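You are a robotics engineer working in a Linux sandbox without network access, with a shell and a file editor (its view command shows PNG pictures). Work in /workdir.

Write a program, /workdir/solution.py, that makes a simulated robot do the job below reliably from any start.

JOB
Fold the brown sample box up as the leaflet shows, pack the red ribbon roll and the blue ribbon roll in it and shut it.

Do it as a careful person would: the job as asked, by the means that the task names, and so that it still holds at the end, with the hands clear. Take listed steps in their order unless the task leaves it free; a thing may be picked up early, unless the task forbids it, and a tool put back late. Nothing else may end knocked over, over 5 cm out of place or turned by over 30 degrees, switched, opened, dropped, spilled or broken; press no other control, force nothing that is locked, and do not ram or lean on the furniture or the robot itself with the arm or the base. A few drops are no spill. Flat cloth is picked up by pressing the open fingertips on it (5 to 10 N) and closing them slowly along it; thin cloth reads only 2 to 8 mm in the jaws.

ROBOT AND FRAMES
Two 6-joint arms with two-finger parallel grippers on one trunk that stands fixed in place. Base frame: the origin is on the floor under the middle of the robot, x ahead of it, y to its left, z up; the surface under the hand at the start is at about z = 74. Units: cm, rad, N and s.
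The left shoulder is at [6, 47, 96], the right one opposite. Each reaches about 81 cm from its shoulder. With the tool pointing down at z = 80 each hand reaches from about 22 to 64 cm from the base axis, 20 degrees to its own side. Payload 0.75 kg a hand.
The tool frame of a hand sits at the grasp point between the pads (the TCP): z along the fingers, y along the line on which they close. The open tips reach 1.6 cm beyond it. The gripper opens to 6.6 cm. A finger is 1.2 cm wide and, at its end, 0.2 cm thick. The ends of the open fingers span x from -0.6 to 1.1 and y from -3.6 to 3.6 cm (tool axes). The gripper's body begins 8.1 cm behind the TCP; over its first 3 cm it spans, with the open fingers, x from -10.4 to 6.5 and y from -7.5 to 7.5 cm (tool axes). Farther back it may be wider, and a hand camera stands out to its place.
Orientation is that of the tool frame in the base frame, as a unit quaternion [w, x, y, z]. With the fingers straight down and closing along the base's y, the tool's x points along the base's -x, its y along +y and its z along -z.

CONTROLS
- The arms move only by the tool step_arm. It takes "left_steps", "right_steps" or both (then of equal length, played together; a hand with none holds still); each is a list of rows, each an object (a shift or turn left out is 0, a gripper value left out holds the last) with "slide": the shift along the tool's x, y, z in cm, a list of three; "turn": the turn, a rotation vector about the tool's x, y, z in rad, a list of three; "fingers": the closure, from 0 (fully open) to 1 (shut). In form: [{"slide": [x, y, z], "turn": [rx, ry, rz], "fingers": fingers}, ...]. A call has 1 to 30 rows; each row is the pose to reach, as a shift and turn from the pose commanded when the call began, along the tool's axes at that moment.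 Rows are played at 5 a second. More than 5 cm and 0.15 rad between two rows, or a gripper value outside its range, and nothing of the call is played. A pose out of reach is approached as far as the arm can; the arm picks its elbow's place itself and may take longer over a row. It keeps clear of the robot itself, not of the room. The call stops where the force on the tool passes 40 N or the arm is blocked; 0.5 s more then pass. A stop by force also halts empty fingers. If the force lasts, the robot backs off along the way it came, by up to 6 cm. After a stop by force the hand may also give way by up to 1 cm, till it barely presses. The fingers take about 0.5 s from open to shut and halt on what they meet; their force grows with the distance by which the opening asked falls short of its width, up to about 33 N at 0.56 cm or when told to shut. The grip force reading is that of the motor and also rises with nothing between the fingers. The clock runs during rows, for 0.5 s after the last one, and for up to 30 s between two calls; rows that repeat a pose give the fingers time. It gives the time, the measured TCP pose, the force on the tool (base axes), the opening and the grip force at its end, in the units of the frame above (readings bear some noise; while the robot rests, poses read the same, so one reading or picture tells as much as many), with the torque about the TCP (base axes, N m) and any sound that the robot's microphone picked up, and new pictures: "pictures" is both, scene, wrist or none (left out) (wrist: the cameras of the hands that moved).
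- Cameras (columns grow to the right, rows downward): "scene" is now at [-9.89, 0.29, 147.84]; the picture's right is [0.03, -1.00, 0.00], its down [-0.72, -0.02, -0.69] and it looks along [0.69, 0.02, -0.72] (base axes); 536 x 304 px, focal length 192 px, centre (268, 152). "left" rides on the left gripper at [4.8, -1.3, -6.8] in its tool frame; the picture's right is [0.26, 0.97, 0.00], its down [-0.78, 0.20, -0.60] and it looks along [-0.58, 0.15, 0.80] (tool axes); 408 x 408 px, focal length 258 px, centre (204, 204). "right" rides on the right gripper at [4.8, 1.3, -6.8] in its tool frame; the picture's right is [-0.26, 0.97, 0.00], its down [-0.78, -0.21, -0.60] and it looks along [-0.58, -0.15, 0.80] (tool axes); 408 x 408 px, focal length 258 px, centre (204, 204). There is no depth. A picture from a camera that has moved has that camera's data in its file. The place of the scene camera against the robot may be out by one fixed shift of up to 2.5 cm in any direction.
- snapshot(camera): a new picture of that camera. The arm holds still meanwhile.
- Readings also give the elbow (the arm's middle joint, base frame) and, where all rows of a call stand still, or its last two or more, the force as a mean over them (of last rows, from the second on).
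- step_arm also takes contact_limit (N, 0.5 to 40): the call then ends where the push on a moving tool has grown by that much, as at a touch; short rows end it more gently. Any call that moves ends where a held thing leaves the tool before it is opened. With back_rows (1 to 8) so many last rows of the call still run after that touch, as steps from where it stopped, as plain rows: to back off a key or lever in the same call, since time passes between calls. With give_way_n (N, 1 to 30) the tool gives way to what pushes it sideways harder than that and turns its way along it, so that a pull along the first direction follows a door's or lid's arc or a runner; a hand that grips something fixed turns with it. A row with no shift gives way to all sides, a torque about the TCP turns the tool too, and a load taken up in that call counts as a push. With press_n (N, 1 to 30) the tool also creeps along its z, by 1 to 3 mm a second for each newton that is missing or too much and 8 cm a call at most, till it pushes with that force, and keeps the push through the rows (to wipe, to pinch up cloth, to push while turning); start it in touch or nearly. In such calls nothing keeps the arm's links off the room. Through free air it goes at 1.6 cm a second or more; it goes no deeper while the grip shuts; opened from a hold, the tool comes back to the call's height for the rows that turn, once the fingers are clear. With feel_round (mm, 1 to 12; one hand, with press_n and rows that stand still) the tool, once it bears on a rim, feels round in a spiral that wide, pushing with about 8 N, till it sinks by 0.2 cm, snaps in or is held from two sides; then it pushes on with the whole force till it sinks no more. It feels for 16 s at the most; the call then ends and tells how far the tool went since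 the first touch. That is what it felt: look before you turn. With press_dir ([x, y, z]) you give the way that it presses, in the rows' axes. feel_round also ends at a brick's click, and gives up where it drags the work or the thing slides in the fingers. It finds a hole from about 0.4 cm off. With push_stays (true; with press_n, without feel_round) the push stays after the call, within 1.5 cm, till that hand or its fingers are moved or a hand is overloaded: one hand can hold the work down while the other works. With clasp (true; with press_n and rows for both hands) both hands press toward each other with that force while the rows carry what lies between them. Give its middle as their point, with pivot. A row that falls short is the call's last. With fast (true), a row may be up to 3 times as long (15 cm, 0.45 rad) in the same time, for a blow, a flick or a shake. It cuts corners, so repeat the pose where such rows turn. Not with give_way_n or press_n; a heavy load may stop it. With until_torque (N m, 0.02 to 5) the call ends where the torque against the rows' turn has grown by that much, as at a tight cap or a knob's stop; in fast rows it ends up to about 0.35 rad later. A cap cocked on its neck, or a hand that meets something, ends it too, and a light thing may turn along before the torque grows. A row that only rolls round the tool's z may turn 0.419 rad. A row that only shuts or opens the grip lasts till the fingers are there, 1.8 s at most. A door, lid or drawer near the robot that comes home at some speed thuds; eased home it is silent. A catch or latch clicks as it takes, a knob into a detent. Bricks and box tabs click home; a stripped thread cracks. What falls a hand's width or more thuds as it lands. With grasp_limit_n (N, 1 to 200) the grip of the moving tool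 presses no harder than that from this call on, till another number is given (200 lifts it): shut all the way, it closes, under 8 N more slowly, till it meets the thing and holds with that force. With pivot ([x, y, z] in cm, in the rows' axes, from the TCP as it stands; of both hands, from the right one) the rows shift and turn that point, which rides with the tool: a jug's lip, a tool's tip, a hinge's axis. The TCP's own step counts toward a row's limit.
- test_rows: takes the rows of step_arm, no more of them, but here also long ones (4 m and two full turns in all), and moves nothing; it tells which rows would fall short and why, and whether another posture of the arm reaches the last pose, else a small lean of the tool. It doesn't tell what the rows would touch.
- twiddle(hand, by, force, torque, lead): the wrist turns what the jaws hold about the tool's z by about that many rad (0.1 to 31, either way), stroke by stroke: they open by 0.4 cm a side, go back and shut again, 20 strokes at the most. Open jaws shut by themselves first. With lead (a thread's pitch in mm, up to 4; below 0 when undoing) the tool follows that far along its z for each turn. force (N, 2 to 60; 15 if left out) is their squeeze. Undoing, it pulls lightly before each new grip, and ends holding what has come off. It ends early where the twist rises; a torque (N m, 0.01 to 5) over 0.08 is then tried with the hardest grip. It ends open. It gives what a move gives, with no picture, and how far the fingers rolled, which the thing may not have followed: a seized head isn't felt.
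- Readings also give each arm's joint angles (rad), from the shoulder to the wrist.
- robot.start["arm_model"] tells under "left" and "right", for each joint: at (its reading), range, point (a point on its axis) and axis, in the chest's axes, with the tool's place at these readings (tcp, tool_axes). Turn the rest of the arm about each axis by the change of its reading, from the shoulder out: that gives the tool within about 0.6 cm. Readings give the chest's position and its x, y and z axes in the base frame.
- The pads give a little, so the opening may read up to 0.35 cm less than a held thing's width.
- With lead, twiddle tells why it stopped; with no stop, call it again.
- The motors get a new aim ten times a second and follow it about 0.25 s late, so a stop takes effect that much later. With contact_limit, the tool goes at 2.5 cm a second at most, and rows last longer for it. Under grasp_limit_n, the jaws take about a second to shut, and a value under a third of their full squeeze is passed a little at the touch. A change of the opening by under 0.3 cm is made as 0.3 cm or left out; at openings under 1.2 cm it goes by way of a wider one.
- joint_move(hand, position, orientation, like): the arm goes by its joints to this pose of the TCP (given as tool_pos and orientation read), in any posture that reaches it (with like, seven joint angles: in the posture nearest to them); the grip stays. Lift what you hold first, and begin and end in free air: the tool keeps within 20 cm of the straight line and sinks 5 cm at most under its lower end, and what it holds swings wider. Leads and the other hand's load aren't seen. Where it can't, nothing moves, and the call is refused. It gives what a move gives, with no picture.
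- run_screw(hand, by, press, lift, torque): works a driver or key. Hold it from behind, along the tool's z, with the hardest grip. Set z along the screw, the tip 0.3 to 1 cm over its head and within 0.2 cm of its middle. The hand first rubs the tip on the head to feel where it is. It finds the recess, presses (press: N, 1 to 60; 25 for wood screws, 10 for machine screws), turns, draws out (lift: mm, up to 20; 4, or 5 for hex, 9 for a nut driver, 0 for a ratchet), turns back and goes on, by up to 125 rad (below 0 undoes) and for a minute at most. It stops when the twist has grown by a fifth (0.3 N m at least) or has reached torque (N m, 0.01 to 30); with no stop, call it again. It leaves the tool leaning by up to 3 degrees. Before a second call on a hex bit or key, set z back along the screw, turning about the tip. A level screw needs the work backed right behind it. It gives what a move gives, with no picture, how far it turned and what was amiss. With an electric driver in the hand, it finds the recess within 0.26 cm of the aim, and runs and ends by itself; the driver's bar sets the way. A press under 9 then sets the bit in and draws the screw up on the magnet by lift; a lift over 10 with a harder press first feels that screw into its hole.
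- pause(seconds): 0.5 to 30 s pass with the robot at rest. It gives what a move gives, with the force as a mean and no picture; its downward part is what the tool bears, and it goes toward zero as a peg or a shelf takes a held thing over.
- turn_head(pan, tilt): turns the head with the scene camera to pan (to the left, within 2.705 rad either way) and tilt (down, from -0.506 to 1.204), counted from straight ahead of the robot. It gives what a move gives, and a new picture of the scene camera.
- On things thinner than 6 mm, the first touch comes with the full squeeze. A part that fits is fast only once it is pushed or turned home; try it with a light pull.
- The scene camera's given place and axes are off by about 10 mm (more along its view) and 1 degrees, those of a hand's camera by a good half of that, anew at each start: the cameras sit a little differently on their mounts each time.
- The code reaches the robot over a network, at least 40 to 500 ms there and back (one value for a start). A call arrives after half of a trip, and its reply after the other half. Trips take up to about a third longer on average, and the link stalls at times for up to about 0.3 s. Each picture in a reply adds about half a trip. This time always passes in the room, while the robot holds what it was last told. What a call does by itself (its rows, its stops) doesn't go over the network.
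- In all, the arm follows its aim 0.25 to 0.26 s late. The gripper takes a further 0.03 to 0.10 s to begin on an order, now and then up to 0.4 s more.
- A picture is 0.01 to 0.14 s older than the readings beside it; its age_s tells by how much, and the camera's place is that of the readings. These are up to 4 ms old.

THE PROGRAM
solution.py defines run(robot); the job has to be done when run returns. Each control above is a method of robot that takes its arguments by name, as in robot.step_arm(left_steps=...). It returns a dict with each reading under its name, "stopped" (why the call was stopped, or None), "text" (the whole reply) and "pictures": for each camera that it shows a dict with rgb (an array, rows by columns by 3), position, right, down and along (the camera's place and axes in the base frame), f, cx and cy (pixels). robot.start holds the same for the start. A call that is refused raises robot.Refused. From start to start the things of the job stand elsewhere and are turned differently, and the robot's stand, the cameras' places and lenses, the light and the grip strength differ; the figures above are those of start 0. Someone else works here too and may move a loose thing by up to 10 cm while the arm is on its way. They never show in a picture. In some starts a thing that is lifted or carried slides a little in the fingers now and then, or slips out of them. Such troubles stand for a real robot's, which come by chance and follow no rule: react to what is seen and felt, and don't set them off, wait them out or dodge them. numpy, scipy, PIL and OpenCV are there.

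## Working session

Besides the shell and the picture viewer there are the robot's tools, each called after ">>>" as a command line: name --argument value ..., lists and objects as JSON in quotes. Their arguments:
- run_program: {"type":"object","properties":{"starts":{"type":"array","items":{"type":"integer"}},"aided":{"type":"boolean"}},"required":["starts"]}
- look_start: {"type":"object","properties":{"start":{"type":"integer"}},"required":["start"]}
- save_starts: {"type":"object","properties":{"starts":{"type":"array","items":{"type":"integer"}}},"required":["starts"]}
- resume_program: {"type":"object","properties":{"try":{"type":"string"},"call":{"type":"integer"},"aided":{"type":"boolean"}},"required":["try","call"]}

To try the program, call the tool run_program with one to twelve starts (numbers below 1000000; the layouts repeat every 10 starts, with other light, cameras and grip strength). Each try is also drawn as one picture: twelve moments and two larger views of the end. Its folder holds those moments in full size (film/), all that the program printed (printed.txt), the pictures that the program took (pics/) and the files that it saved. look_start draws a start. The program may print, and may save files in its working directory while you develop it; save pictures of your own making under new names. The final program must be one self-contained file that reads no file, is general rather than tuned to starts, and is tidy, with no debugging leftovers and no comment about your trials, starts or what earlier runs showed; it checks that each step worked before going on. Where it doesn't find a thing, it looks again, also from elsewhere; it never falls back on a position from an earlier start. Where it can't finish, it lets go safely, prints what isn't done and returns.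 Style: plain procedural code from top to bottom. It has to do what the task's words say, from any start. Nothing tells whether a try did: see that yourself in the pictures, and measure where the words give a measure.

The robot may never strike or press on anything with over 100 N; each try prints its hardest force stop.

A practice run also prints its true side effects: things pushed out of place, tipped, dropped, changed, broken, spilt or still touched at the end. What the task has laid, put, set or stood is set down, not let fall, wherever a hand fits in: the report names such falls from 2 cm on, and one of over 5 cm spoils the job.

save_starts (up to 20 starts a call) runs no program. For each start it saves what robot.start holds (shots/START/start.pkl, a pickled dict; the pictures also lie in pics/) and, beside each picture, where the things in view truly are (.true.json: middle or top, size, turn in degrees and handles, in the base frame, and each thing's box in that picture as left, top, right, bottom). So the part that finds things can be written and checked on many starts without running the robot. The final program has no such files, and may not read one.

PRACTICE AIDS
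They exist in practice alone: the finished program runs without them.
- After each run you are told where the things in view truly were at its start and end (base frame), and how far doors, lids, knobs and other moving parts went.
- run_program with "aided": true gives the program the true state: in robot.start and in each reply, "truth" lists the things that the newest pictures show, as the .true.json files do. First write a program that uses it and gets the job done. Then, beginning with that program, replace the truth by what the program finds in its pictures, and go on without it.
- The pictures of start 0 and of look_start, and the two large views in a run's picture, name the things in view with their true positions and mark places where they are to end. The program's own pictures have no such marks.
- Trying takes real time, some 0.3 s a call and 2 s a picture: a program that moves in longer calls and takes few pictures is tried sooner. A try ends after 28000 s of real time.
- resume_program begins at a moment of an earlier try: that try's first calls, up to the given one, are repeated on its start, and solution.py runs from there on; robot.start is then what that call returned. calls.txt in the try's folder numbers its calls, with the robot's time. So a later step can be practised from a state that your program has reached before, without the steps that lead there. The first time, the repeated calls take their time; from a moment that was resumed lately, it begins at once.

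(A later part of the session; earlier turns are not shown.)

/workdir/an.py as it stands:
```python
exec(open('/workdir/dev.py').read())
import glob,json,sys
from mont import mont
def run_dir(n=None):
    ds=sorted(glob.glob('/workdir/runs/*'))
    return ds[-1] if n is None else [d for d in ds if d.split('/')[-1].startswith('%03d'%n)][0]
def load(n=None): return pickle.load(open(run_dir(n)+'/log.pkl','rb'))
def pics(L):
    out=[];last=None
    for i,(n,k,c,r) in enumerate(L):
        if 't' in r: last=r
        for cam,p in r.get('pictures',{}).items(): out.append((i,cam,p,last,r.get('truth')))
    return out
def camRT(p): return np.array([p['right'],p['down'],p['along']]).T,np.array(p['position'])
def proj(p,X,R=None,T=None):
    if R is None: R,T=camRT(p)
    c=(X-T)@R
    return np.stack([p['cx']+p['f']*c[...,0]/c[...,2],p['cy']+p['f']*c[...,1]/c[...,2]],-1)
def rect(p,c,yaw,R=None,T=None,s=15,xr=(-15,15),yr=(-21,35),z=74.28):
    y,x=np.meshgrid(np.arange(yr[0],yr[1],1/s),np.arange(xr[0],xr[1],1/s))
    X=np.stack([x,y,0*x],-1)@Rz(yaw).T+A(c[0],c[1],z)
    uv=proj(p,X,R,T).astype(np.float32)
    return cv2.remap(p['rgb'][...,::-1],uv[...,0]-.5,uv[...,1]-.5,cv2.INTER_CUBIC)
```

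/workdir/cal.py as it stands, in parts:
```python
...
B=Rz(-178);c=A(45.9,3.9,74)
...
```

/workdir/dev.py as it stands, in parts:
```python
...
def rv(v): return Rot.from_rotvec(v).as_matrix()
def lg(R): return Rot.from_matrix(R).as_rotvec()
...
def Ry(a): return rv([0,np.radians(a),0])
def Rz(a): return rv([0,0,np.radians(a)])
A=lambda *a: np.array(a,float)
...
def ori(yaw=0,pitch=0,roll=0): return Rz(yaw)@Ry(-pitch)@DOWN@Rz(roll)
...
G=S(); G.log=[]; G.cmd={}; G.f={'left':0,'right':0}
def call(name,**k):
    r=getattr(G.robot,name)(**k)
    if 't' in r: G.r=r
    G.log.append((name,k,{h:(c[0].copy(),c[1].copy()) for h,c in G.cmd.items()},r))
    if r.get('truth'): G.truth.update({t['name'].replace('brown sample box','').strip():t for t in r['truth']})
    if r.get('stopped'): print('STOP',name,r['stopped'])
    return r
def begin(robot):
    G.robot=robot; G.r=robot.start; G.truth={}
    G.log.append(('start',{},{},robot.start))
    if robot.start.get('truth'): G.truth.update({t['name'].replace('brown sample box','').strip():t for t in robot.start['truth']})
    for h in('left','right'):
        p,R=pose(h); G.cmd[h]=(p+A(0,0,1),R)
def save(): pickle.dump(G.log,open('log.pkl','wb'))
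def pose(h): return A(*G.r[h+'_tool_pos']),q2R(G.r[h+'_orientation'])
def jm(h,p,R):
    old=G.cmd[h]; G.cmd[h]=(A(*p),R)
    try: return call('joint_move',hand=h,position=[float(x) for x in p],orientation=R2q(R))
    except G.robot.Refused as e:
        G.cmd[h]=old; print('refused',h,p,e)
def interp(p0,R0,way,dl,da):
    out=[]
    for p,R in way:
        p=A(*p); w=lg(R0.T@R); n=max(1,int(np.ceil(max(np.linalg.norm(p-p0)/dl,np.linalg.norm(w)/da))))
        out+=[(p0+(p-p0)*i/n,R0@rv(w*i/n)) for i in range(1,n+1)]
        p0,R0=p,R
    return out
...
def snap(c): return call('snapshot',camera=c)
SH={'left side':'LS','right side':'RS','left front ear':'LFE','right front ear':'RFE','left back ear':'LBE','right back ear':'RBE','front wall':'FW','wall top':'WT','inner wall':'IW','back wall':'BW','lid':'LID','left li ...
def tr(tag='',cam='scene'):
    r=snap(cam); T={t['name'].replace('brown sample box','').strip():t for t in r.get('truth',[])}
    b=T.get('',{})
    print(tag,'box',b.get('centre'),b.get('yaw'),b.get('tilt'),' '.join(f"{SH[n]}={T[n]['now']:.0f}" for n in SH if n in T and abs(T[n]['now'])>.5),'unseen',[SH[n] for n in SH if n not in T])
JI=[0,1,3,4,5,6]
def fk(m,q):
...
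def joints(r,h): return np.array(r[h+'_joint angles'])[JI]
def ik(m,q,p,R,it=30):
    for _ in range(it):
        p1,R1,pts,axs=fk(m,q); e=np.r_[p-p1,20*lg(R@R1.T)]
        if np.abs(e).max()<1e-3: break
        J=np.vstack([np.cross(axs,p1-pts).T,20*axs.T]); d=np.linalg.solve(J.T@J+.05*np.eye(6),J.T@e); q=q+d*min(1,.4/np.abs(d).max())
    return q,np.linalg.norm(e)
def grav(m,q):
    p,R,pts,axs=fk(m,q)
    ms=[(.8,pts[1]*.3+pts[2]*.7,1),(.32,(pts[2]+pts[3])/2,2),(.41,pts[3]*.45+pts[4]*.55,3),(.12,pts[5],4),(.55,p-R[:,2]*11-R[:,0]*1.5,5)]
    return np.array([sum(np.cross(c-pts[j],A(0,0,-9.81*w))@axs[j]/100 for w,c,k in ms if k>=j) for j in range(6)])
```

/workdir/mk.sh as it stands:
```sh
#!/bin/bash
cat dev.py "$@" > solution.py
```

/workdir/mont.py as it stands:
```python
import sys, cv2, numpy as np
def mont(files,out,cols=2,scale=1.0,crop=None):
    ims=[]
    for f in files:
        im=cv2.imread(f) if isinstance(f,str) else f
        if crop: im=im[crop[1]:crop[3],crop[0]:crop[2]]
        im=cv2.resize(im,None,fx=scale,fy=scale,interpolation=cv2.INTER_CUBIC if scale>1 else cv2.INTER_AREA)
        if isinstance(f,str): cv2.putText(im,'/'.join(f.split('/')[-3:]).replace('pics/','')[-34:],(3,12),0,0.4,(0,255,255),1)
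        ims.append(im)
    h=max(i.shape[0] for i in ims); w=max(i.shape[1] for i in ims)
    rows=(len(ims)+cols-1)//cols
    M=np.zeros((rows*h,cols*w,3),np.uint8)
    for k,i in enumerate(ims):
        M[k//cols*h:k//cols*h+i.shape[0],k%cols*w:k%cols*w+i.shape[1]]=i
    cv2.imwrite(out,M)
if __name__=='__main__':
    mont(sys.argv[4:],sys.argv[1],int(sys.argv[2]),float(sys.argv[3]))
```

View /workdir/v/a.png

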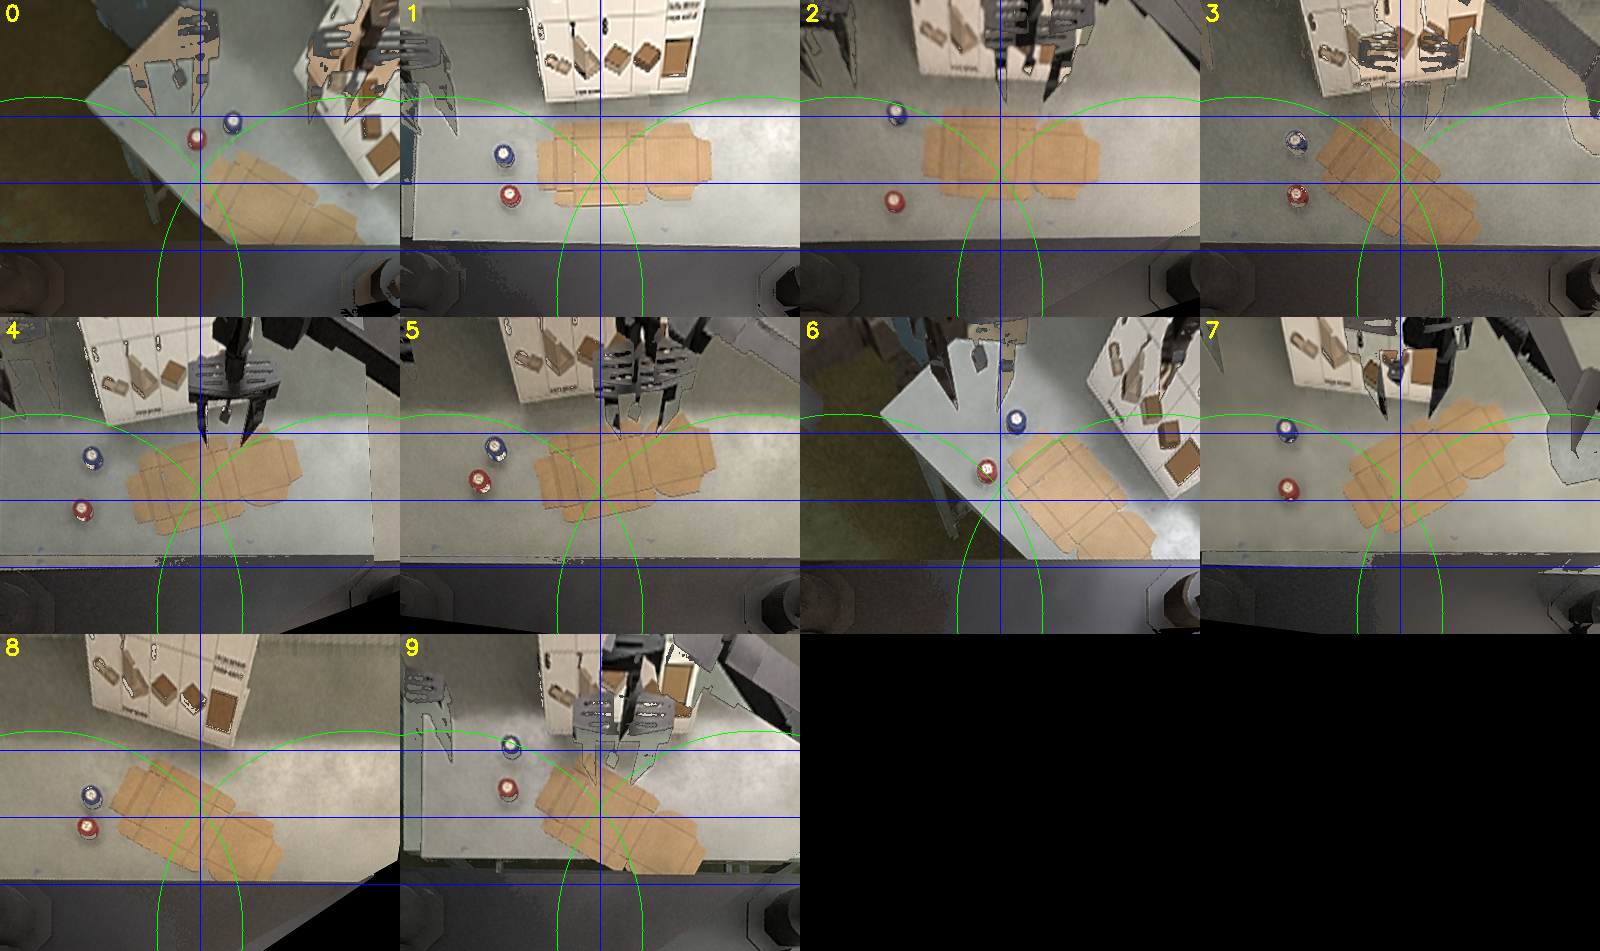

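```bash
cd /workdir; cat >> dev.py <<'E'
G.off={'left':np.radians([0.09,0.5,-1.1,-0.65,2.07,0.04]),'right':np.radians([1.,-0.64,0.74,-1.52,-1.13,0.02])}
G.qc={};G.qt={};G.sg={}
SAG=np.radians([0,.16,.17,.3,.3,0]); FR=np.radians([.22,.75,.55,.3,.3,.35])
def M(h): return G.robot.start['arm_model'][h] if 'arm_model' in G.robot.start else G.model[h]
def tip(h):
    p,R,_,_=fk(M(h),joints(G.r,h)+G.off[h]); return p+1.6*R[:,2],R
def sync(h):
    G.cmd[h]=pose(h); G.qt[h]=joints(G.r,h); G.sg[h]=np.zeros(6)
def here(h):
    p,R,_,_=fk(M(h),G.qt[h]+G.off[h]); return p+1.6*R[:,2],R
def plan(h,way,dl,da):
    m=M(h); q=G.qt[h]; out=[]; sg=G.sg[h]
    for p,R in interp(*here(h),way,dl,da):
        q1,e=ik(m,q+G.off[h],p-1.6*R[:,2],R); q1=q1-G.off[h]
        if e>.05: print('UNREACH',h,p,round(e,2))
        sg=np.clip(sg+(q1-q)/.002,-1,1); q=q1
        out.append((fk(m,q-SAG*grav(m,q)+FR*sg)[:2],q,sg))
    return out
def mv(h,way,dl=3.,da=.11,f=None,hold=0,**k):
    rows=plan(h,way,dl,da) if way else [(G.cmd[h],G.qt[h],G.sg[h])]
    rows+=[rows[-1]]*hold
    fs=np.full(len(rows),G.f[h],float) if f is None else (np.linspace(f[0],f[1],len(rows)) if isinstance(f,tuple) else np.full(len(rows),f,float))
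    G.f[h]=float(fs[-1])
    for i in range(0,len(rows),30):
        p0,R0=G.cmd[h]; ch=rows[i:i+30]
        st=[{'slide':(R0.T@(p-p0)).tolist(),'turn':lg(R0.T@R).tolist(),'fingers':float(ff)} for ((p,R),_,_),ff in zip(ch,fs[i:])]
        G.cmd[h],G.qt[h],G.sg[h]=ch[-1]
        r=call('step_arm',**{h+'_steps':st},**k)
        if r['stopped']: sync(h); break
    return r
def jmt(h,p,R):
    m=M(h); q,e=ik(m,joints(G.r,h),A(*p)-1.6*R[:,2],R,100); q=q-G.off[h]
    jm(h,*fk(m,q-SAG*grav(m,q))[:2]); G.qt[h]=q; G.sg[h]=np.zeros(6)
def rept(h,tag=''):
    p,R=tip(h); c,Rc=here(h)
    print(tag,h[0],'tip',G.B.T@(p-G.c),'err',G.B.T@(p-c),'F',(G.B.T@A(*G.r[h+'_force'])).round(1),'gap',G.r[h+'_finger_gap'],'q5',G.r[h+'_joint angles'][5])
def W(*p): return G.c+G.B@A(*p)
def frame(z,y):
    z=A(*z)/np.linalg.norm(z); y=A(*y); y=y-z*(y@z); y/=np.linalg.norm(y); return np.array([np.cross(y,z),y,z]).T
E
cat > e2.py <<'E'
def run(robot):
    begin(robot)
    try:
        G.B=Rz(-178);G.c=A(45.9,3.9,74)
        h='right'; R=ori(60,32)
        jmt(h,W(0,6,8),R); mv(h,[(W(0,6,1),R)],f=1,dl=1.5); rept(h)
        mv(h,[],hold=9,press_n=6,push_stays=True); rept(h); print(G.r['text'][-500:])
        h='left'; R=G.B@Ry(8)@frame((0,.2,-1),(-1,0,0))
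        c=lambda x,z,R=R: (W(x,-3,z)+3.3*R[:,1],R)
        jmt(h,*c(14,8)); rept(h)
        mv(h,[c(13.6,1)],dl=1.5); rept(h)
        for z in (.6,.4,.2,.1,0.): mv(h,[c(13.6,z)]); rept(h,z)
        tr('pre','left')
        for x in (13.2,12.9,12.7,12.5,12.3): mv(h,[c(x,0)]); rept(h,x)
        tr('pushed','left')
        for a in (10,20,30,45,60,75,90):
            mv(h,[c(7.6+4.7*np.cos(np.radians(a)),4.7*np.sin(np.radians(a)))],dl=.3); rept(h,a); tr(a)
        snap('left');snap('right')
        mv(h,[c(14,5)]); tr('released')
    finally: save()
E
./mk.sh e2.py
```

```text
(no output)
```

>>> run_program --starts '[1]' --aided true

```text
start 1: the program ran to its end; ended at 37 s after 35 calls; force stops 0; side effects: wj box is still touched; picture: runs/006_start1/film.png
truly, at the start (base frame, cm): brown sample box middle [45.9, 3.9, 74.1], turned -178.0 degrees; ribbon roll middle [35.3, 30.0, 74.9], turned -91.0 degrees; brown sample box inside top [45.9, 3.8, 74.3], turned -178.0 degrees; ribbon roll middle [47.2, 32.2, 74.9], turned -73.0 degrees; brown sample box right front ear middle [35.4, 14.3, 74.1], turned to -0.0 degrees (shut 90.0, open 0.0); brown sample box inner wall middle [45.3, 20.1, 74.1], turned to 0.0 degrees (shut 90.0, open 0.0); brown sample box wall top middle [45.4, 17.3, 74.1], turned to -0.0 degrees (shut 90.0, open 0.0); brown sample box front wall middle [45.5, 14.6, 74.1], turned to -0.0 degrees (shut 90.0, open 0.0); brown sample box lid flap middle [47.2, -26.4, 74.1], turned to 0.0 degrees (shut 90.0, open 0.0); brown sample box right side middle [35.8, 3.5, 74.1], turned to -0.0 degrees (shut 90.0, open 0.0); brown sample box left front ear middle [55.6, 15.1, 74.1], turned to -0.0 degrees (shut 90.0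, open 0.0); loom cam middle [45.8, -99.5, 74.6], turned 25.0 degrees
truly, at the end (base frame, cm): brown sample box middle [46.8, 4.9, 74.1], turned -178.0 degrees; ribbon roll middle [35.3, 30.0, 74.9], turned -91.0 degrees; brown sample box inside top [46.8, 4.7, 74.3], turned -178.0 degrees; ribbon roll middle [47.2, 32.2, 74.9], turned -73.0 degrees; brown sample box back wall middle [47.2, -5.8, 74.1], turned to 0.0 degrees (shut 90.0, open 0.0); brown sample box right side middle [36.7, 4.4, 74.2], turned to 0.0 degrees (shut 90.0, open 0.0); brown sample box right back ear middle [37.1, -6.1, 74.2], turned to 0.0 degrees (shut 90.0, open 0.0); brown sample box right front ear middle [36.3, 15.2, 74.2], turned to -0.0 degrees (shut 90.0, open 0.0); brown sample box left back ear middle [57.3, -5.3, 74.2], turned to 0.0 degrees (shut 90.0, open 0.0); brown sample box left side middle [56.9, 5.3, 74.2], turned to 0.0 degrees (shut 90.0, open 0.0); brown sample box lid middle [47.6, -15.9, 74.2], turned to -0.0 degrees (shut 90.0, open 0.0); brown sample box front wall middle [46.4, 15.5, 74.1], turned to -0.0 degrees (shut 90.0, open 0.0); brown sample box right lid wing middle [38.6, -16.5, 74.2], turned to 0.0 degrees (shut 90.0, open 0.0); brown sample box wall top middle [46.2, 18.3, 74.1], turned to 0.0 degrees (shut 90.0, open 0.0); brown sample box left lid wing middle [56.7, -15.8, 74.2], turned to 0.0 degrees (shut 90.0, open 0.0); brown sample box inner wall middle [46.1, 21.0, 74.2], turned to -0.0 degrees (shut 90.0, open 0.0)
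truly, parts that move: brown sample box right front ear turns from 90 (shut) to 0 (open) degrees: -0 at the start, -0 to -0 on the way, -0 at the end; brown sample box inner wall turns from 90 (shut) to 0 (open) degrees: 0 at the start, 0 to 0 on the way, -0 at the end; brown sample box wall top turns from 90 (shut) to 0 (open) degrees: -0 at the start, -0 to -0 on the way, 0 at the end; brown sample box front wall turns from 90 (shut) to 0 (open) degrees: -0 at the start, -0 to -0 on the way, -0 at the end; brown sample box lid flap turns from 90 (shut) to 0 (open) degrees: 0 at the start, 0 to 0 on the way, 0 at the end; brown sample box right side turns from 90 (shut) to 0 (open) degrees: -0 at the start, -0 to -0 on the way, 0 at the end; brown sample box left front ear turns from 90 (shut) to 0 (open) degrees: -0 at the start, -0 to -0 on the way, -0 at the end; brown sample box back wall turns from 90 (shut) to 0 (open) degrees: -0 at the start, -0 to 0.1 on the way, 0 at the end
, -0.581]
right_elbow: [24.79, -28.49, 111.49]
right joints allow a turn about the tool's z of: [3.665, -2.443]
chest position: [0.0, 0.01, 95.98]
chest axes: [[1.0, 0.0, 0.0002], [0.0, 1.0, 0.0], [-0.0002, 0.0, 1.0]]
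head pan, tilt: [0.03, 0.915]
 l tip [10.87 -3.26  8.73] err [ 0.14 -0.26  0.27] F [ 4.4 -6.3  1.7] gap 6.6 q5 0.73
 l tip [10.48 -3.06  1.2 ] err [ 0.15 -0.06 -0.26] F [ 1.2 -1.5  3.5] gap 6.6 q5 0.557
0.6 l tip [10.42 -2.98  0.91] err [ 0.09  0.02 -0.14] F [ 0.5 -0.1  3.1] gap 6.6 q5 0.545
0.4 l tip [10.44 -2.99  0.78] err [ 0.1   0.01 -0.08] F [ 1.6 -1.4  3.4] gap 6.6 q5 0.543
0.2 l tip [10.43 -2.95  0.7 ] err [0.1  0.06 0.04] F [ 1.8 -0.7  5.4] gap 6.6 q5 0.539
0.1 l tip [10.48 -3.01  0.64] err [ 0.15 -0.01  0.08] F [ 1.2 -0.4  6.3] gap 6.6 q5 0.539
0.0 l tip [10.47 -3.    0.65] err [0.14 0.   0.19] F [ 1.9 -2.2  9.2] gap 6.6 q5 0.538
pre box [46.6, 4.7, 74.1] -178.0 0  unseen ['LFE', 'FL']
13.2 l tip [10.37 -2.97  0.59] err [0.44 0.03 0.13] F [ 6.1 -7.7  3.8] gap 6.6 q5 0.555
12.9 l tip [10.21 -2.81  0.59] err [0.58 0.19 0.13] F [ 7.1 -7.8  7. ] gap 6.6 q5 0.559
12.7 l tip [10.07 -2.74  0.62] err [0.64 0.26 0.16] F [ 8.2 -8.3  9.4] gap 6.6 q5 0.56
12.5 l tip [ 9.87 -2.65  0.59] err [0.64 0.35 0.13] F [ 8.1 -6.9  6.5] gap 6.6 q5 0.564
12.3 l tip [ 9.73 -2.58  0.62] err [0.7  0.42 0.16] F [ 7.8 -6.6  7. ] gap 6.6 q5 0.565
pushed box [46.7, 4.7, 74.1] -178.0 0  unseen ['LFE', 'FL']
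10 l tip [ 9.04 -2.78  1.39] err [0.08 0.22 0.12] F [ 0.1  0.5 -3.5] gap 6.6 q5 0.581
10 box [46.7, 4.8, 74.1] -178.0 0  unseen ['LFE', 'WT', 'LW']
20 l tip [ 8.85 -2.93  2.12] err [0.1  0.07 0.05] F [ 0.7  0.1 -4.7] gap 6.6 q5 0.6
20 box [46.7, 4.8, 74.1] -178.0 0  unseen ['LFE', 'WT', 'LW']
30 l tip [ 8.47 -2.96  2.78] err [ 0.07  0.04 -0.02] F [ 0.3  0.9 -4.7] gap 6.6 q5 0.62
30 box [46.7, 4.8, 74.1] -178.0 0  unseen ['LFE', 'WT', 'LW']
45 l tip [ 7.77 -2.92  3.72] err [ 0.12  0.08 -0.06] F [ 0.8 -0.1 -5. ] gap 6.6 q5 0.654
45 box [46.7, 4.8, 74.1] -178.0 0  unseen ['LFE', 'LW']
60 l tip [ 6.77 -2.91  4.67] err [0.09 0.09 0.14] F [ 2.1 -3.6 -2. ] gap 6.6 q5 0.691
60 box [46.8, 4.8, 74.1] -178.0 0  unseen ['LS', 'LW']
75 l tip [ 5.58 -2.95  4.93] err [ 0.03  0.05 -0.06] F [ 5.3 -5.8  1.3] gap 6.6 q5 0.71
75 box [46.8, 4.8, 74.1] -178.0 0  unseen ['LS', 'LW']
90 l tip [ 4.49 -2.94  5.09] err [ 0.15  0.06 -0.07] F [ 5.7 -5.6  0.9] gap 6.6 q5 0.738
90 box [46.8, 4.8, 74.1] -178.0 0  unseen ['LS', 'LW']
released box [46.8, 4.8, 74.1] -178.0 0  unseen ['LFE', 'FL']
```

```bash
cd /workdir; head -c 3000 runs/006*/printed.txt
```

```text
 r tip [-0.06  5.9   1.18] err [-0.06 -0.1   0.18] F [5.1 4.3 3.1] gap 0.0 q5 0.386
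 r tip [-0.66  5.23  1.14] err [-0.66 -0.77  0.14] F [7.5 6.8 8.9] gap 0.0 q5 0.382
6, 0.839, 0.148]
right_force: [-7.3, -7.1, 8.9]
right_mean force: [-6.63, -6.32, 7.42]
right_still pressing with: 6
right_moment: [-0.07, 0.1, 0.03]
right_finger_gap: 0.0
right_grip_force: 25.1
right_joint angles: [0.778, 0.843, 0.0, 1.395, 0.414, 0.382, -0.581]
right_elbow: [24.79, -28.49, 111.49]
right joints allow a turn about the tool's z of: [3.665, -2.443]
chest position: [0.0, 0.01, 95.98]
chest axes: [[1.0, 0.0, 0.0002], [0.0, 1.0, 0.0], [-0.0002, 0.0, 1.0]]
head pan, tilt: [0.03, 0.915]
 l tip [10.87 -3.26  8.73] err [ 0.14 -0.26  0.27] F [ 4.4 -6.3  1.7] gap 6.6 q5 0.73
 l tip [10.48 -3.06  1.2 ] err [ 0.15 -0.06 -0.26] F [ 1.2 -1.5  3.5] gap 6.6 q5 0.557
0.6 l tip [10.42 -2.98  0.91] err [ 0.09  0.02 -0.14] F [ 0.5 -0.1  3.1] gap 6.6 q5 0.545
0.4 l tip [10.44 -2.99  0.78] err [ 0.1   0.01 -0.08] F [ 1.6 -1.4  3.4] gap 6.6 q5 0.543
0.2 l tip [10.43 -2.95  0.7 ] err [0.1  0.06 0.04] F [ 1.8 -0.7  5.4] gap 6.6 q5 0.539
0.1 l tip [10.48 -3.01  0.64] err [ 0.15 -0.01  0.08] F [ 1.2 -0.4  6.3] gap 6.6 q5 0.539
0.0 l tip [10.47 -3.    0.65] err [0.14 0.   0.19] F [ 1.9 -2.2  9.2] gap 6.6 q5 0.538
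pre box [46.6, 4.7, 74.1] -178.0 0  unseen ['LFE', 'FL']
13.2 l tip [10.37 -2.97  0.59] err [0.44 0.03 0.13] F [ 6.1 -7.7  3.8] gap 6.6 q5 0.555
12.9 l tip [10.21 -2.81  0.59] err [0.58 0.19 0.13] F [ 7.1 -7.8  7. ] gap 6.6 q5 0.559
12.7 l tip [10.07 -2.74  0.62] err [0.64 0.26 0.16] F [ 8.2 -8.3  9.4] gap 6.6 q5 0.56
12.5 l tip [ 9.87 -2.65  0.59] err [0.64 0.35 0.13] F [ 8.1 -6.9  6.5] gap 6.6 q5 0.564
12.3 l tip [ 9.73 -2.58  0.62] err [0.7  0.42 0.16] F [ 7.8 -6.6  7. ] gap 6.6 q5 0.565
pushed box [46.7, 4.7, 74.1] -178.0 0  unseen ['LFE', 'FL']
10 l tip [ 9.04 -2.78  1.39] err [0.08 0.22 0.12] F [ 0.1  0.5 -3.5] gap 6.6 q5 0.581
10 box [46.7, 4.8, 74.1] -178.0 0  unseen ['LFE', 'WT', 'LW']
20 l tip [ 8.85 -2.93  2.12] err [0.1  0.07 0.05] F [ 0.7  0.1 -4.7] gap 6.6 q5 0.6
20 box [46.7, 4.8, 74.1] -178.0 0  unseen ['LFE', 'WT', 'LW']
30 l tip [ 8.47 -2.96  2.78] err [ 0.07  0.04 -0.02] F [ 0.3  0.9 -4.7] gap 6.6 q5 0.62
30 box [46.7, 4.8, 74.1] -178.0 0  unseen ['LFE', 'WT', 'LW']
45 l tip [ 7.77 -2.92  3.72] err [ 0.12  0.08 -0.06] F [ 0.8 -0.1 -5. ] gap 6.6 q5 0.654
45 box [46.7, 4.8, 74.1] -178.0 0  unseen ['LFE', 'LW']
60 l tip [ 6.77 -2.91  4.67] err [0.09 0.09 0.14] F [ 2.1 -3.6 -2. ] gap 6.6 q5 0.691
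60 box [46.8, 4.8, 74.1] -178.0 0  unseen ['LS', 'LW']
75 l tip [ 5.58 -2.95  4.93] err [ 0.03  0.05 -0.06] F [ 5.3 -5.8  1.3] gap 6.6 q5 0.71
75 box [46.8, 4.8, 74.1] -178.0 0  unseen ['LS', 'LW']
90 l tip [ 4.49 -2.94  5.09] err [ 0.15  0.06 -0.07] F [ 5.7 -5.6  0.9] gap 6.6 q5 0.738
90 box [46.8, 4.8, 74.1] -178.0 0  unseen ['LS', 'LW']
released box [46.8, 4.8, 74.1] -178.0 0  unseen ['LFE', 'FL']
```

```bash
cd /workdir; cat > e3.py <<'E'
def run(robot):
    begin(robot)
    try:
        for h,s in (('left',1),('right',-1)):
            jmt(h,(38,14*s+4,80),ori(-90*s,-20))
            for f in (0,.25,.5,.75,1,0):
                mv(h,[],f=f,hold=4); snap(h); print(h,f,G.r[h+'_finger_gap'])
            jmt(h,(35,35*s,95),ori(0,0))
        jmt('left',(40,22,88),ori(-90,45))
        for f in (0,1):
          for yaw in (0,90,180):
            jmt('right',(43,-3,89),ori(yaw,0)); mv('right',[],f=f,hold=4); snap('left')
    finally: save()
E
./mk.sh e3.py
```

```text
(no output)
```

>>> run_program --starts '[1]'

```text
start 1: the program ran to its end; ended at 66 s after 47 calls; force stops 0; side effects: none; picture: runs/007_start1/film.png
truly, at the start (base frame, cm): brown sample box middle [45.9, 3.9, 74.1], turned -178.0 degrees; ribbon roll middle [35.3, 30.0, 74.9], turned -91.0 degrees; brown sample box inside top [45.9, 3.8, 74.3], turned -178.0 degrees; ribbon roll middle [47.2, 32.2, 74.9], turned -73.0 degrees; brown sample box right front ear middle [35.4, 14.3, 74.1], turned to -0.0 degrees (shut 90.0, open 0.0); brown sample box inner wall middle [45.3, 20.1, 74.1], turned to 0.0 degrees (shut 90.0, open 0.0); brown sample box wall top middle [45.4, 17.3, 74.1], turned to -0.0 degrees (shut 90.0, open 0.0); brown sample box front wall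 middle [45.5, 14.6, 74.1], turned to -0.0 degrees (shut 90.0, open 0.0); brown sample box lid flap middle [47.2, -26.4, 74.1], turned to 0.0 degrees (shut 90.0, open 0.0); brown sample box right side middle [35.8, 3.5, 74.1], turned to -0.0 degrees (shut 90.0, open 0.0); brown sample box left front ear middle [55.6, 15.1, 74.1], turned to -0.0 degrees (shut 90.0, open 0.0); loom cam middle [45.8, -99.5, 74.6], turned 25.0 degrees
truly, at the end (base frame, cm): brown sample box middle [45.9, 3.9, 74.1], turned -178.0 degrees; ribbon roll middle [35.3, 30.0, 74.9], turned -91.0 degrees; brown sample box inside top [45.9, 3.8, 74.3], turned -178.0 degrees; ribbon roll middle [47.2, 32.2, 74.9], turned -73.0 degrees; brown sample box inner wall middle [45.3, 20.1, 74.1], turned to 0.0 degrees (shut 90.0, open 0.0); brown sample box wall top middle [45.4, 17.3, 74.1], turned to -0.0 degrees (shut 90.0, open 0.0); brown sample box back wall middle [46.4, -6.7, 74.1], turned to -0.0 degrees (shut 90.0, open 0.0); brown sample box front wall middle [45.5, 14.6, 74.1], turned to -0.0 degrees (shut 90.0, open 0.0); brown sample box right front ear middle [35.4, 14.3, 74.1], turned to -0.0 degrees (shut 90.0, open 0.0); brown sample box right back ear middle [36.3, -7.0, 74.1], turned to 0.0 degrees (shut 90.0, open 0.0); brown sample box right side middle [35.8, 3.5, 74.1], turned to -0.0 degrees (shut 90.0, open 0.0); brown sample box left back ear middle [56.5, -6.2, 74.1], turned to 0.0 degrees (shut 90.0, open 0.0); brown sample box lid middle [46.8, -16.8, 74.1], turned to 0.0 degrees (shut 90.0, open 0.0); brown sample box left side middle [56.0, 4.4, 74.1], turned to -0.0 degrees (shut 90.0, open 0.0); brown sample box right lid wing middle [37.7, -17.5, 74.1], turned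 to 0.0 degrees (shut 90.0, open 0.0); brown sample box left front ear middle [55.6, 15.1, 74.1], turned to -0.0 degrees (shut 90.0, open 0.0)
truly, parts that move: brown sample box right front ear turns from 90 (shut) to 0 (open) degrees: -0 at the start, -0 to -0 on the way, -0 at the end; brown sample box inner wall turns from 90 (shut) to 0 (open) degrees: 0 at the start, 0 to 0 on the way, 0 at the end; brown sample box wall top turns from 90 (shut) to 0 (open) degrees: -0 at the start, -0 to -0 on the way, -0 at the end; brown sample box front wall turns from 90 (shut) to 0 (open) degrees: -0 at the start, -0 to -0 on the way, -0 at the end; brown sample box lid flap turns from 90 (shut) to 0 (open) degrees: 0 at the start, 0 to 0 on the way, 0 at the end; brown sample box right side turns from 90 (shut) to 0 (open) degrees: -0 at the start, -0 to -0 on the way, -0 at the end; brown sample box left front ear turns from 90 (shut) to 0 (open) degrees: -0 at the start, -0 to -0 on the way, -0 at the end; brown sample box left side turns from 90 (shut) to 0 (open) degrees: -0 at the start, -0 to -0 on the way, -0 at the end
left 0 6.6
left 0.25 5.0
left 0.5 3.3
left 0.75 1.6
left 1 0.0
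left 0 6.6
right 0 6.6
right 0.25 5.0
right 0.5 3.3
right 0.75 1.7
right 1 0.0
right 0 6.6
```

```bash
cd /workdir; python3 -c "
exec(open('an.py').read())
P=[p for p in pics(load(7)) if p[0]>0]
g=lambda im:(255*(im/255.)**.6).astype('uint8')
mont([g(p[2]['rgb'][...,::-1]) for p in P[:6]]+[g(p[2]['rgb'][::-1,::-1,::-1]) for p in P[12:]],'v/a.png',4,1)
"
```

```text
(no output)
```

View /workdir/v/a.png

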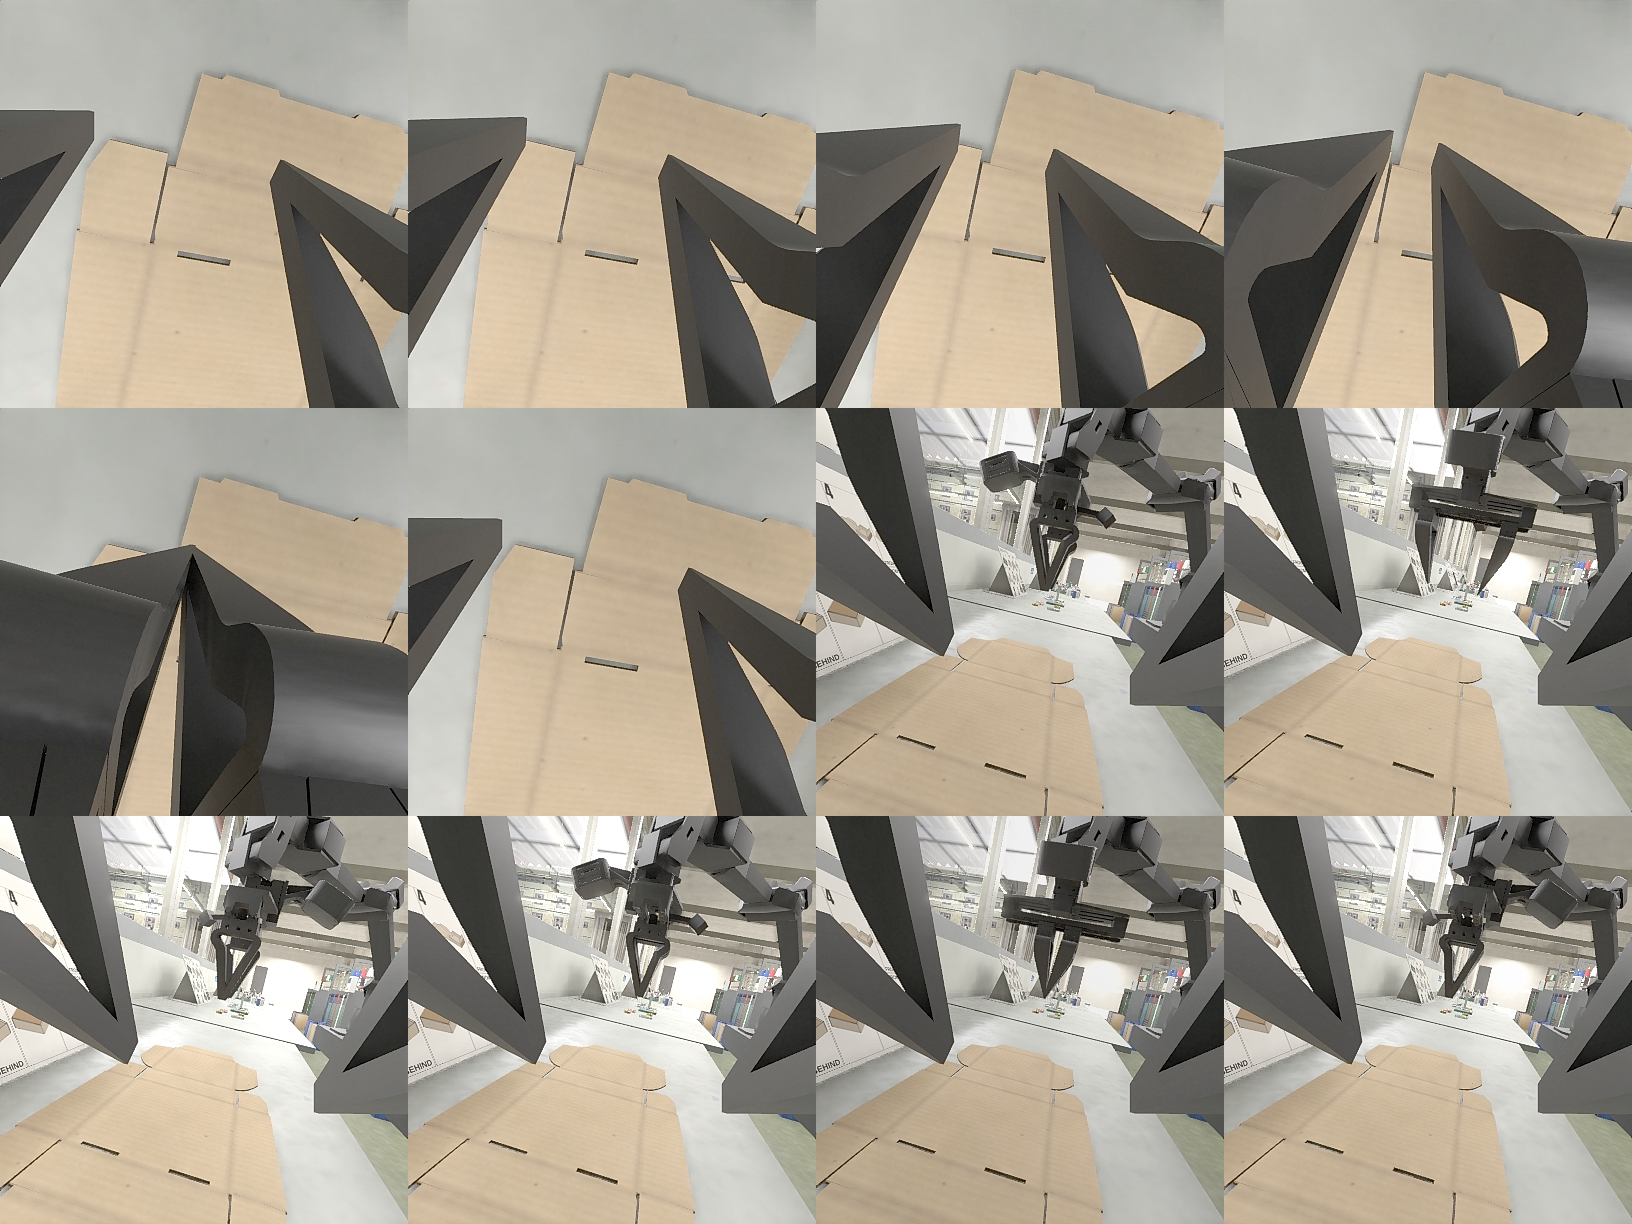

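```bash
cd /workdir; cat > fing.py <<'E'
exec(open('/workdir/an.py').read())
from scipy.optimize import least_squares
from scipy.ndimage import map_coordinates
def nominal(h):
    s=1 if h=='left' else -1
    R=np.array([[.26*s,.97,0],[-.78,.2*s,-.6],[-.58,.15*s,.8]]).T; U,_,V=np.linalg.svd(R); return U@V,A(4.8,-1.3*s,-6.8)
# model: xa(+x corner), xb, ya (outer offset of upper line), up dir(dx,dy), low dir(dx,dy), tip dz
def fpts(m,gap):
    X=[];D=[]
    for s in(-1,1):
        a=A(m[0],s*(gap/2+m[2]),1.6); a0=A(m[0],s*gap/2,1.6); b=A(m[1],s*gap/2,1.6+m[7]); u=A(m[3],s*m[4],-1); l=A(m[5],s*m[6],-1)
        for t in np.linspace(.2,2.4,10): X.append(a+u*t); D.append(u*s)
        for t in np.linspace(.25,.75,5): X.append(a0+(b-a0)*t); D.append(-(b-a0)*s)
        for t in np.linspace(.2,4,12): X.append(b+l*t); D.append(-l*s)
    return np.array(X),np.array(D)
def meas(p,R,T,X,D,rng):
    im=p['rgb'].astype(float).sum(2)
    u=proj(p,X,R,T); t=proj(p,X+D*.02,R,T)-u; t/=np.linalg.norm(t,axis=1)[:,None]; n=np.c_[t[:,1],-t[:,0]]
    s=np.arange(-rng-3,rng+3.1,.5); uv=u[:,None]+n[:,None]*s[None,:,None]-.5
    b=map_coordinates(im,[uv[...,1],uv[...,0]],order=1,cval=np.nan)
    g=np.nan_to_num((b[:,6:]-b[:,:-6])*(b[:,:-6]<200),nan=0); g=g*(1-.3*np.abs(s[3:-3])/rng)
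    k=g.argmax(1); r=np.arange(len(k)); w=np.clip(np.nan_to_num(np.diff(b,axis=1))[r[:,None],k[:,None]+np.arange(6)],0,None)+1e-6
    off=(w*(s[k[:,None]+np.arange(6)]+.25)).sum(1)/w.sum(1)
    return g[r,k]>100,u+n*off[:,None],n
def fitm(p,h,m,gap,z0=None,rngs=(40,25,15,8,4,3)):
    R0,T0=nominal(h); X,D=fpts(m,gap); z=np.zeros(6) if z0 is None else z0
    for rng in rngs:
        ok,mm,n=meas(p,rv(z[:3])@R0,T0+z[3:],X,D,rng)
        f=lambda z:np.r_[((proj(p,X[ok],rv(z[:3])@R0,T0+z[3:])-mm[ok])*n[ok]).sum(1),z[:3]/.02*.3,z[3:]/.5*.3]
        o=least_squares(f,z.round(8),loss='cauchy',f_scale=max(.5,rng/5),x_scale='jac'); z=o.x
    return z,ok,mm,n,np.median(np.abs(o.fun[:-6]))
if __name__=='__main__':
    m=A(.55,-.55,.1,.35,.3,-.1,.03,0)
    data=[]
    P=[p for p in pics(load(7)) if p[0]>0]
    for k in (0,1,2,6,7,8): data.append((P[k][2],P[k][1],[6.6,4.95,3.3][k%6],k//6))
    gi=2
    for s in range(2,20):
        st=pickle.load(open(f'shots/{s}/start.pkl','rb'))
        for h in('left','right'): data.append((st['pictures'][h],h,6.6,gi)); gi+=1
    for it in range(4):
        F=[fitm(p,h,m,g) for p,h,g,_ in data]
        use=[i for i in range(len(F)) if F[i][1].sum()>40 and F[i][4]<max(.4,3/(1+3*it))]
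        Z=np.zeros((gi,6))
        for i in use[::-1]: Z[data[i][3]]=F[i][0]
        def res(v):
            mm_=v[:8]; Z=v[8:].reshape(-1,6); out=[(Z/A(.015,.015,.015,.4,.4,.4)*.2).ravel()]
            for i in use:
                p,h,g,j=data[i]; R0,T0=nominal(h); X,_=fpts(mm_,g); _,ok,mm,n,_=F[i]
                out.append(((proj(p,X[ok],rv(Z[j,:3])@R0,T0+Z[j,3:])-mm[ok])*n[ok]).sum(1))
            return np.concatenate(out)
        o=least_squares(res,np.r_[m,Z.ravel()],loss='soft_l1',f_scale=.4,x_scale='jac',max_nfev=12); m=o.x[:8]; Z=o.x[8:].reshape(-1,6)
        print(len(use),m.round(3).tolist(),np.median(np.abs(o.fun)))
    for i in use[:16]: j=data[i][3]; print(i,data[i][1],F[i][1].sum(),round(F[i][4],2),np.degrees(Z[j,:3]),Z[j,3:],'single',np.degrees(F[i][0][:3]),F[i][0][3:])
    print(Z[[data[i][3] for i in use]].std(0))
E
time python3 fing.py
```

```text
33 [0.581, -0.383, 0.257, 0.298, 0.415, -0.263, 0.095, -0.072] 0.09132330185276061
32 [0.899, -0.081, 0.209, 0.208, 0.426, -0.354, 0.098, 0.005] 0.07952970126684737
33 [0.879, -0.098, 0.218, 0.208, 0.426, -0.356, 0.099, 0.006] 0.07665764015381735
33 [0.88, -0.099, 0.216, 0.208, 0.426, -0.356, 0.099, 0.006] 0.07734964299310203
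0 left 54 0.11 [ 0.11 -0.15 -0.32] [-0.42  0.78 -0.13] single [ 0.03 -0.2  -0.36] [-0.4   0.76 -0.14]
1 left 54 0.07 [ 0.11 -0.15 -0.32] [-0.42  0.78 -0.13] single [ 0.08 -0.06 -0.35] [-0.46  0.78 -0.06]
2 left 54 0.1 [ 0.11 -0.15 -0.32] [-0.42  0.78 -0.13] single [ 0.1   0.01 -0.33] [-0.42  0.78 -0.19]
3 right 54 0.05 [0.37 0.21 0.26] [-0.2  -0.15  0.78] single [0.43 0.11 0.3 ] [-0.18 -0.14  0.77]
4 right 53 0.11 [0.37 0.21 0.26] [-0.2  -0.15  0.78] single [0.4  0.29 0.29] [-0.24 -0.16  0.84]
5 right 54 0.09 [0.37 0.21 0.26] [-0.2  -0.15  0.78] single [0.42 0.35 0.32] [-0.21 -0.14  0.76]
6 left 49 0.06 [-0.21 -0.58 -0.61] [-0.72 -0.09 -0.17] single [-0.2  -0.58 -0.61] [-0.72 -0.09 -0.17]
7 right 54 0.06 [0.74 0.02 0.22] [ 0.12 -0.47  0.23] single [0.74 0.03 0.22] [ 0.12 -0.47  0.23]
9 right 54 0.04 [ 0.16 -0.35  0.54] [-0.97 -0.06  0.68] single [ 0.16 -0.34  0.54] [-0.97 -0.06  0.68]
10 left 50 0.04 [ 0.06 -0.02  0.25] [-0.74  0.36  0.34] single [ 0.06 -0.01  0.25] [-0.74  0.36  0.34]
11 right 54 0.09 [ 0.01 -0.38  0.94] [-0.46  0.19 -0.1 ] single [ 0.01 -0.37  0.94] [-0.46  0.19 -0.1 ]
12 left 47 0.07 [-0.66  0.15 -0.36] [ 0.58  0.32 -0.06] single [-0.66  0.16 -0.36] [ 0.58  0.32 -0.06]
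13 right 54 0.09 [-0.14 -0.19  0.25] [0.42 0.41 0.2 ] single [-0.15 -0.17  0.24] [0.42 0.41 0.2 ]
15 right 54 0.06 [ 0.3  -0.07  0.17] [-0.21  0.14  0.4 ] single [ 0.29 -0.06  0.17] [-0.22  0.14  0.4 ]
16 left 43 0.07 [-0.54  0.   -0.27] [-0.31  0.55  0.02] single [-0.5   0.01 -0.24] [-0.31  0.56  0.01]
17 right 54 0.07 [0.52 0.55 0.49] [ 0.02 -0.08 -0.14] single [0.52 0.56 0.49] [ 0.02 -0.08 -0.14]
[0.01 0.01 0.01 0.48 0.37 0.53]
real	1m31.111s
user	1m33.792s
sys	0m0.372s
```

```bash
cd /workdir
python3 - <<'E'
s=open('/workdir/dev.py').read()
s=s.replace("p+1.6*R[:,2]","p+R@TIP").replace("p-1.6*R[:,2]","p-R@TIP").replace("A(*p)-1.6*R[:,2]","A(*p)-R@TIP").replace("G.qc={}","TIP=A(.39,0,1.6);G.qc={}")
s=s.replace("    b=T.get('',{})\n","    b=T.get('',{})\n    if b: G.c=A(*b['centre'][:2],74); G.B=Rz(b['yaw'])\n").replace(",'unseen',[SH[n] for n in SH if n not in T])",",'|',*[SH[n] for n in SH if n not in T])")
s+='''
def press(h,n=6,hold=9,way=[],**k):
    d=G.cmd[h][1].T@A(0,0,-1)
    r=mv(h,way,hold=hold,press_n=n,press_dir=d.tolist(),**k); return r
'''
open('/workdir/dev.py','w').write(s)
E
cat > e2.py <<'E'
def run(robot):
    begin(robot)
    try:
        G.B=Rz(-178);G.c=A(45.9,3.9,74)
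        h='right'; R=ori(60,30)
        jmt(h,W(0,6,8),R); mv(h,[(W(0,6,1.2),R)],f=1,dl=1.5); rept(h)
        press(h,8,push_stays=True); rept(h); tr('held')
        h='left'; R=G.B@Ry(8)@frame((0,0,-1),(-1,0,0))
        c=lambda x,z,R=R: (W(x,-3,z)+3.3*R[:,1],R)
        jmt(h,*c(14,8)); rept(h)
        mv(h,[c(13.4,1)],dl=1.5); rept(h)
        for z in (.5,.3,.15,0.): mv(h,[c(13.4,z)]); rept(h,z)
        tr('pre','left')
        for x in (12.9,12.6,12.3,12.1): mv(h,[c(x,0)]); rept(h,x)
        tr('pushed','left')
        for a in (5,10,20,30,45,60,75,90):
            mv(h,[c(7.6+4.7*np.cos(np.radians(a)),4.7*np.sin(np.radians(a)))],dl=.3); rept(h,a); tr(a,'left')
        snap('right')
        mv(h,[c(14,5)]); tr('released','left')
    finally: save()
E
./mk.sh e2.py
```

```text
(no output)
```

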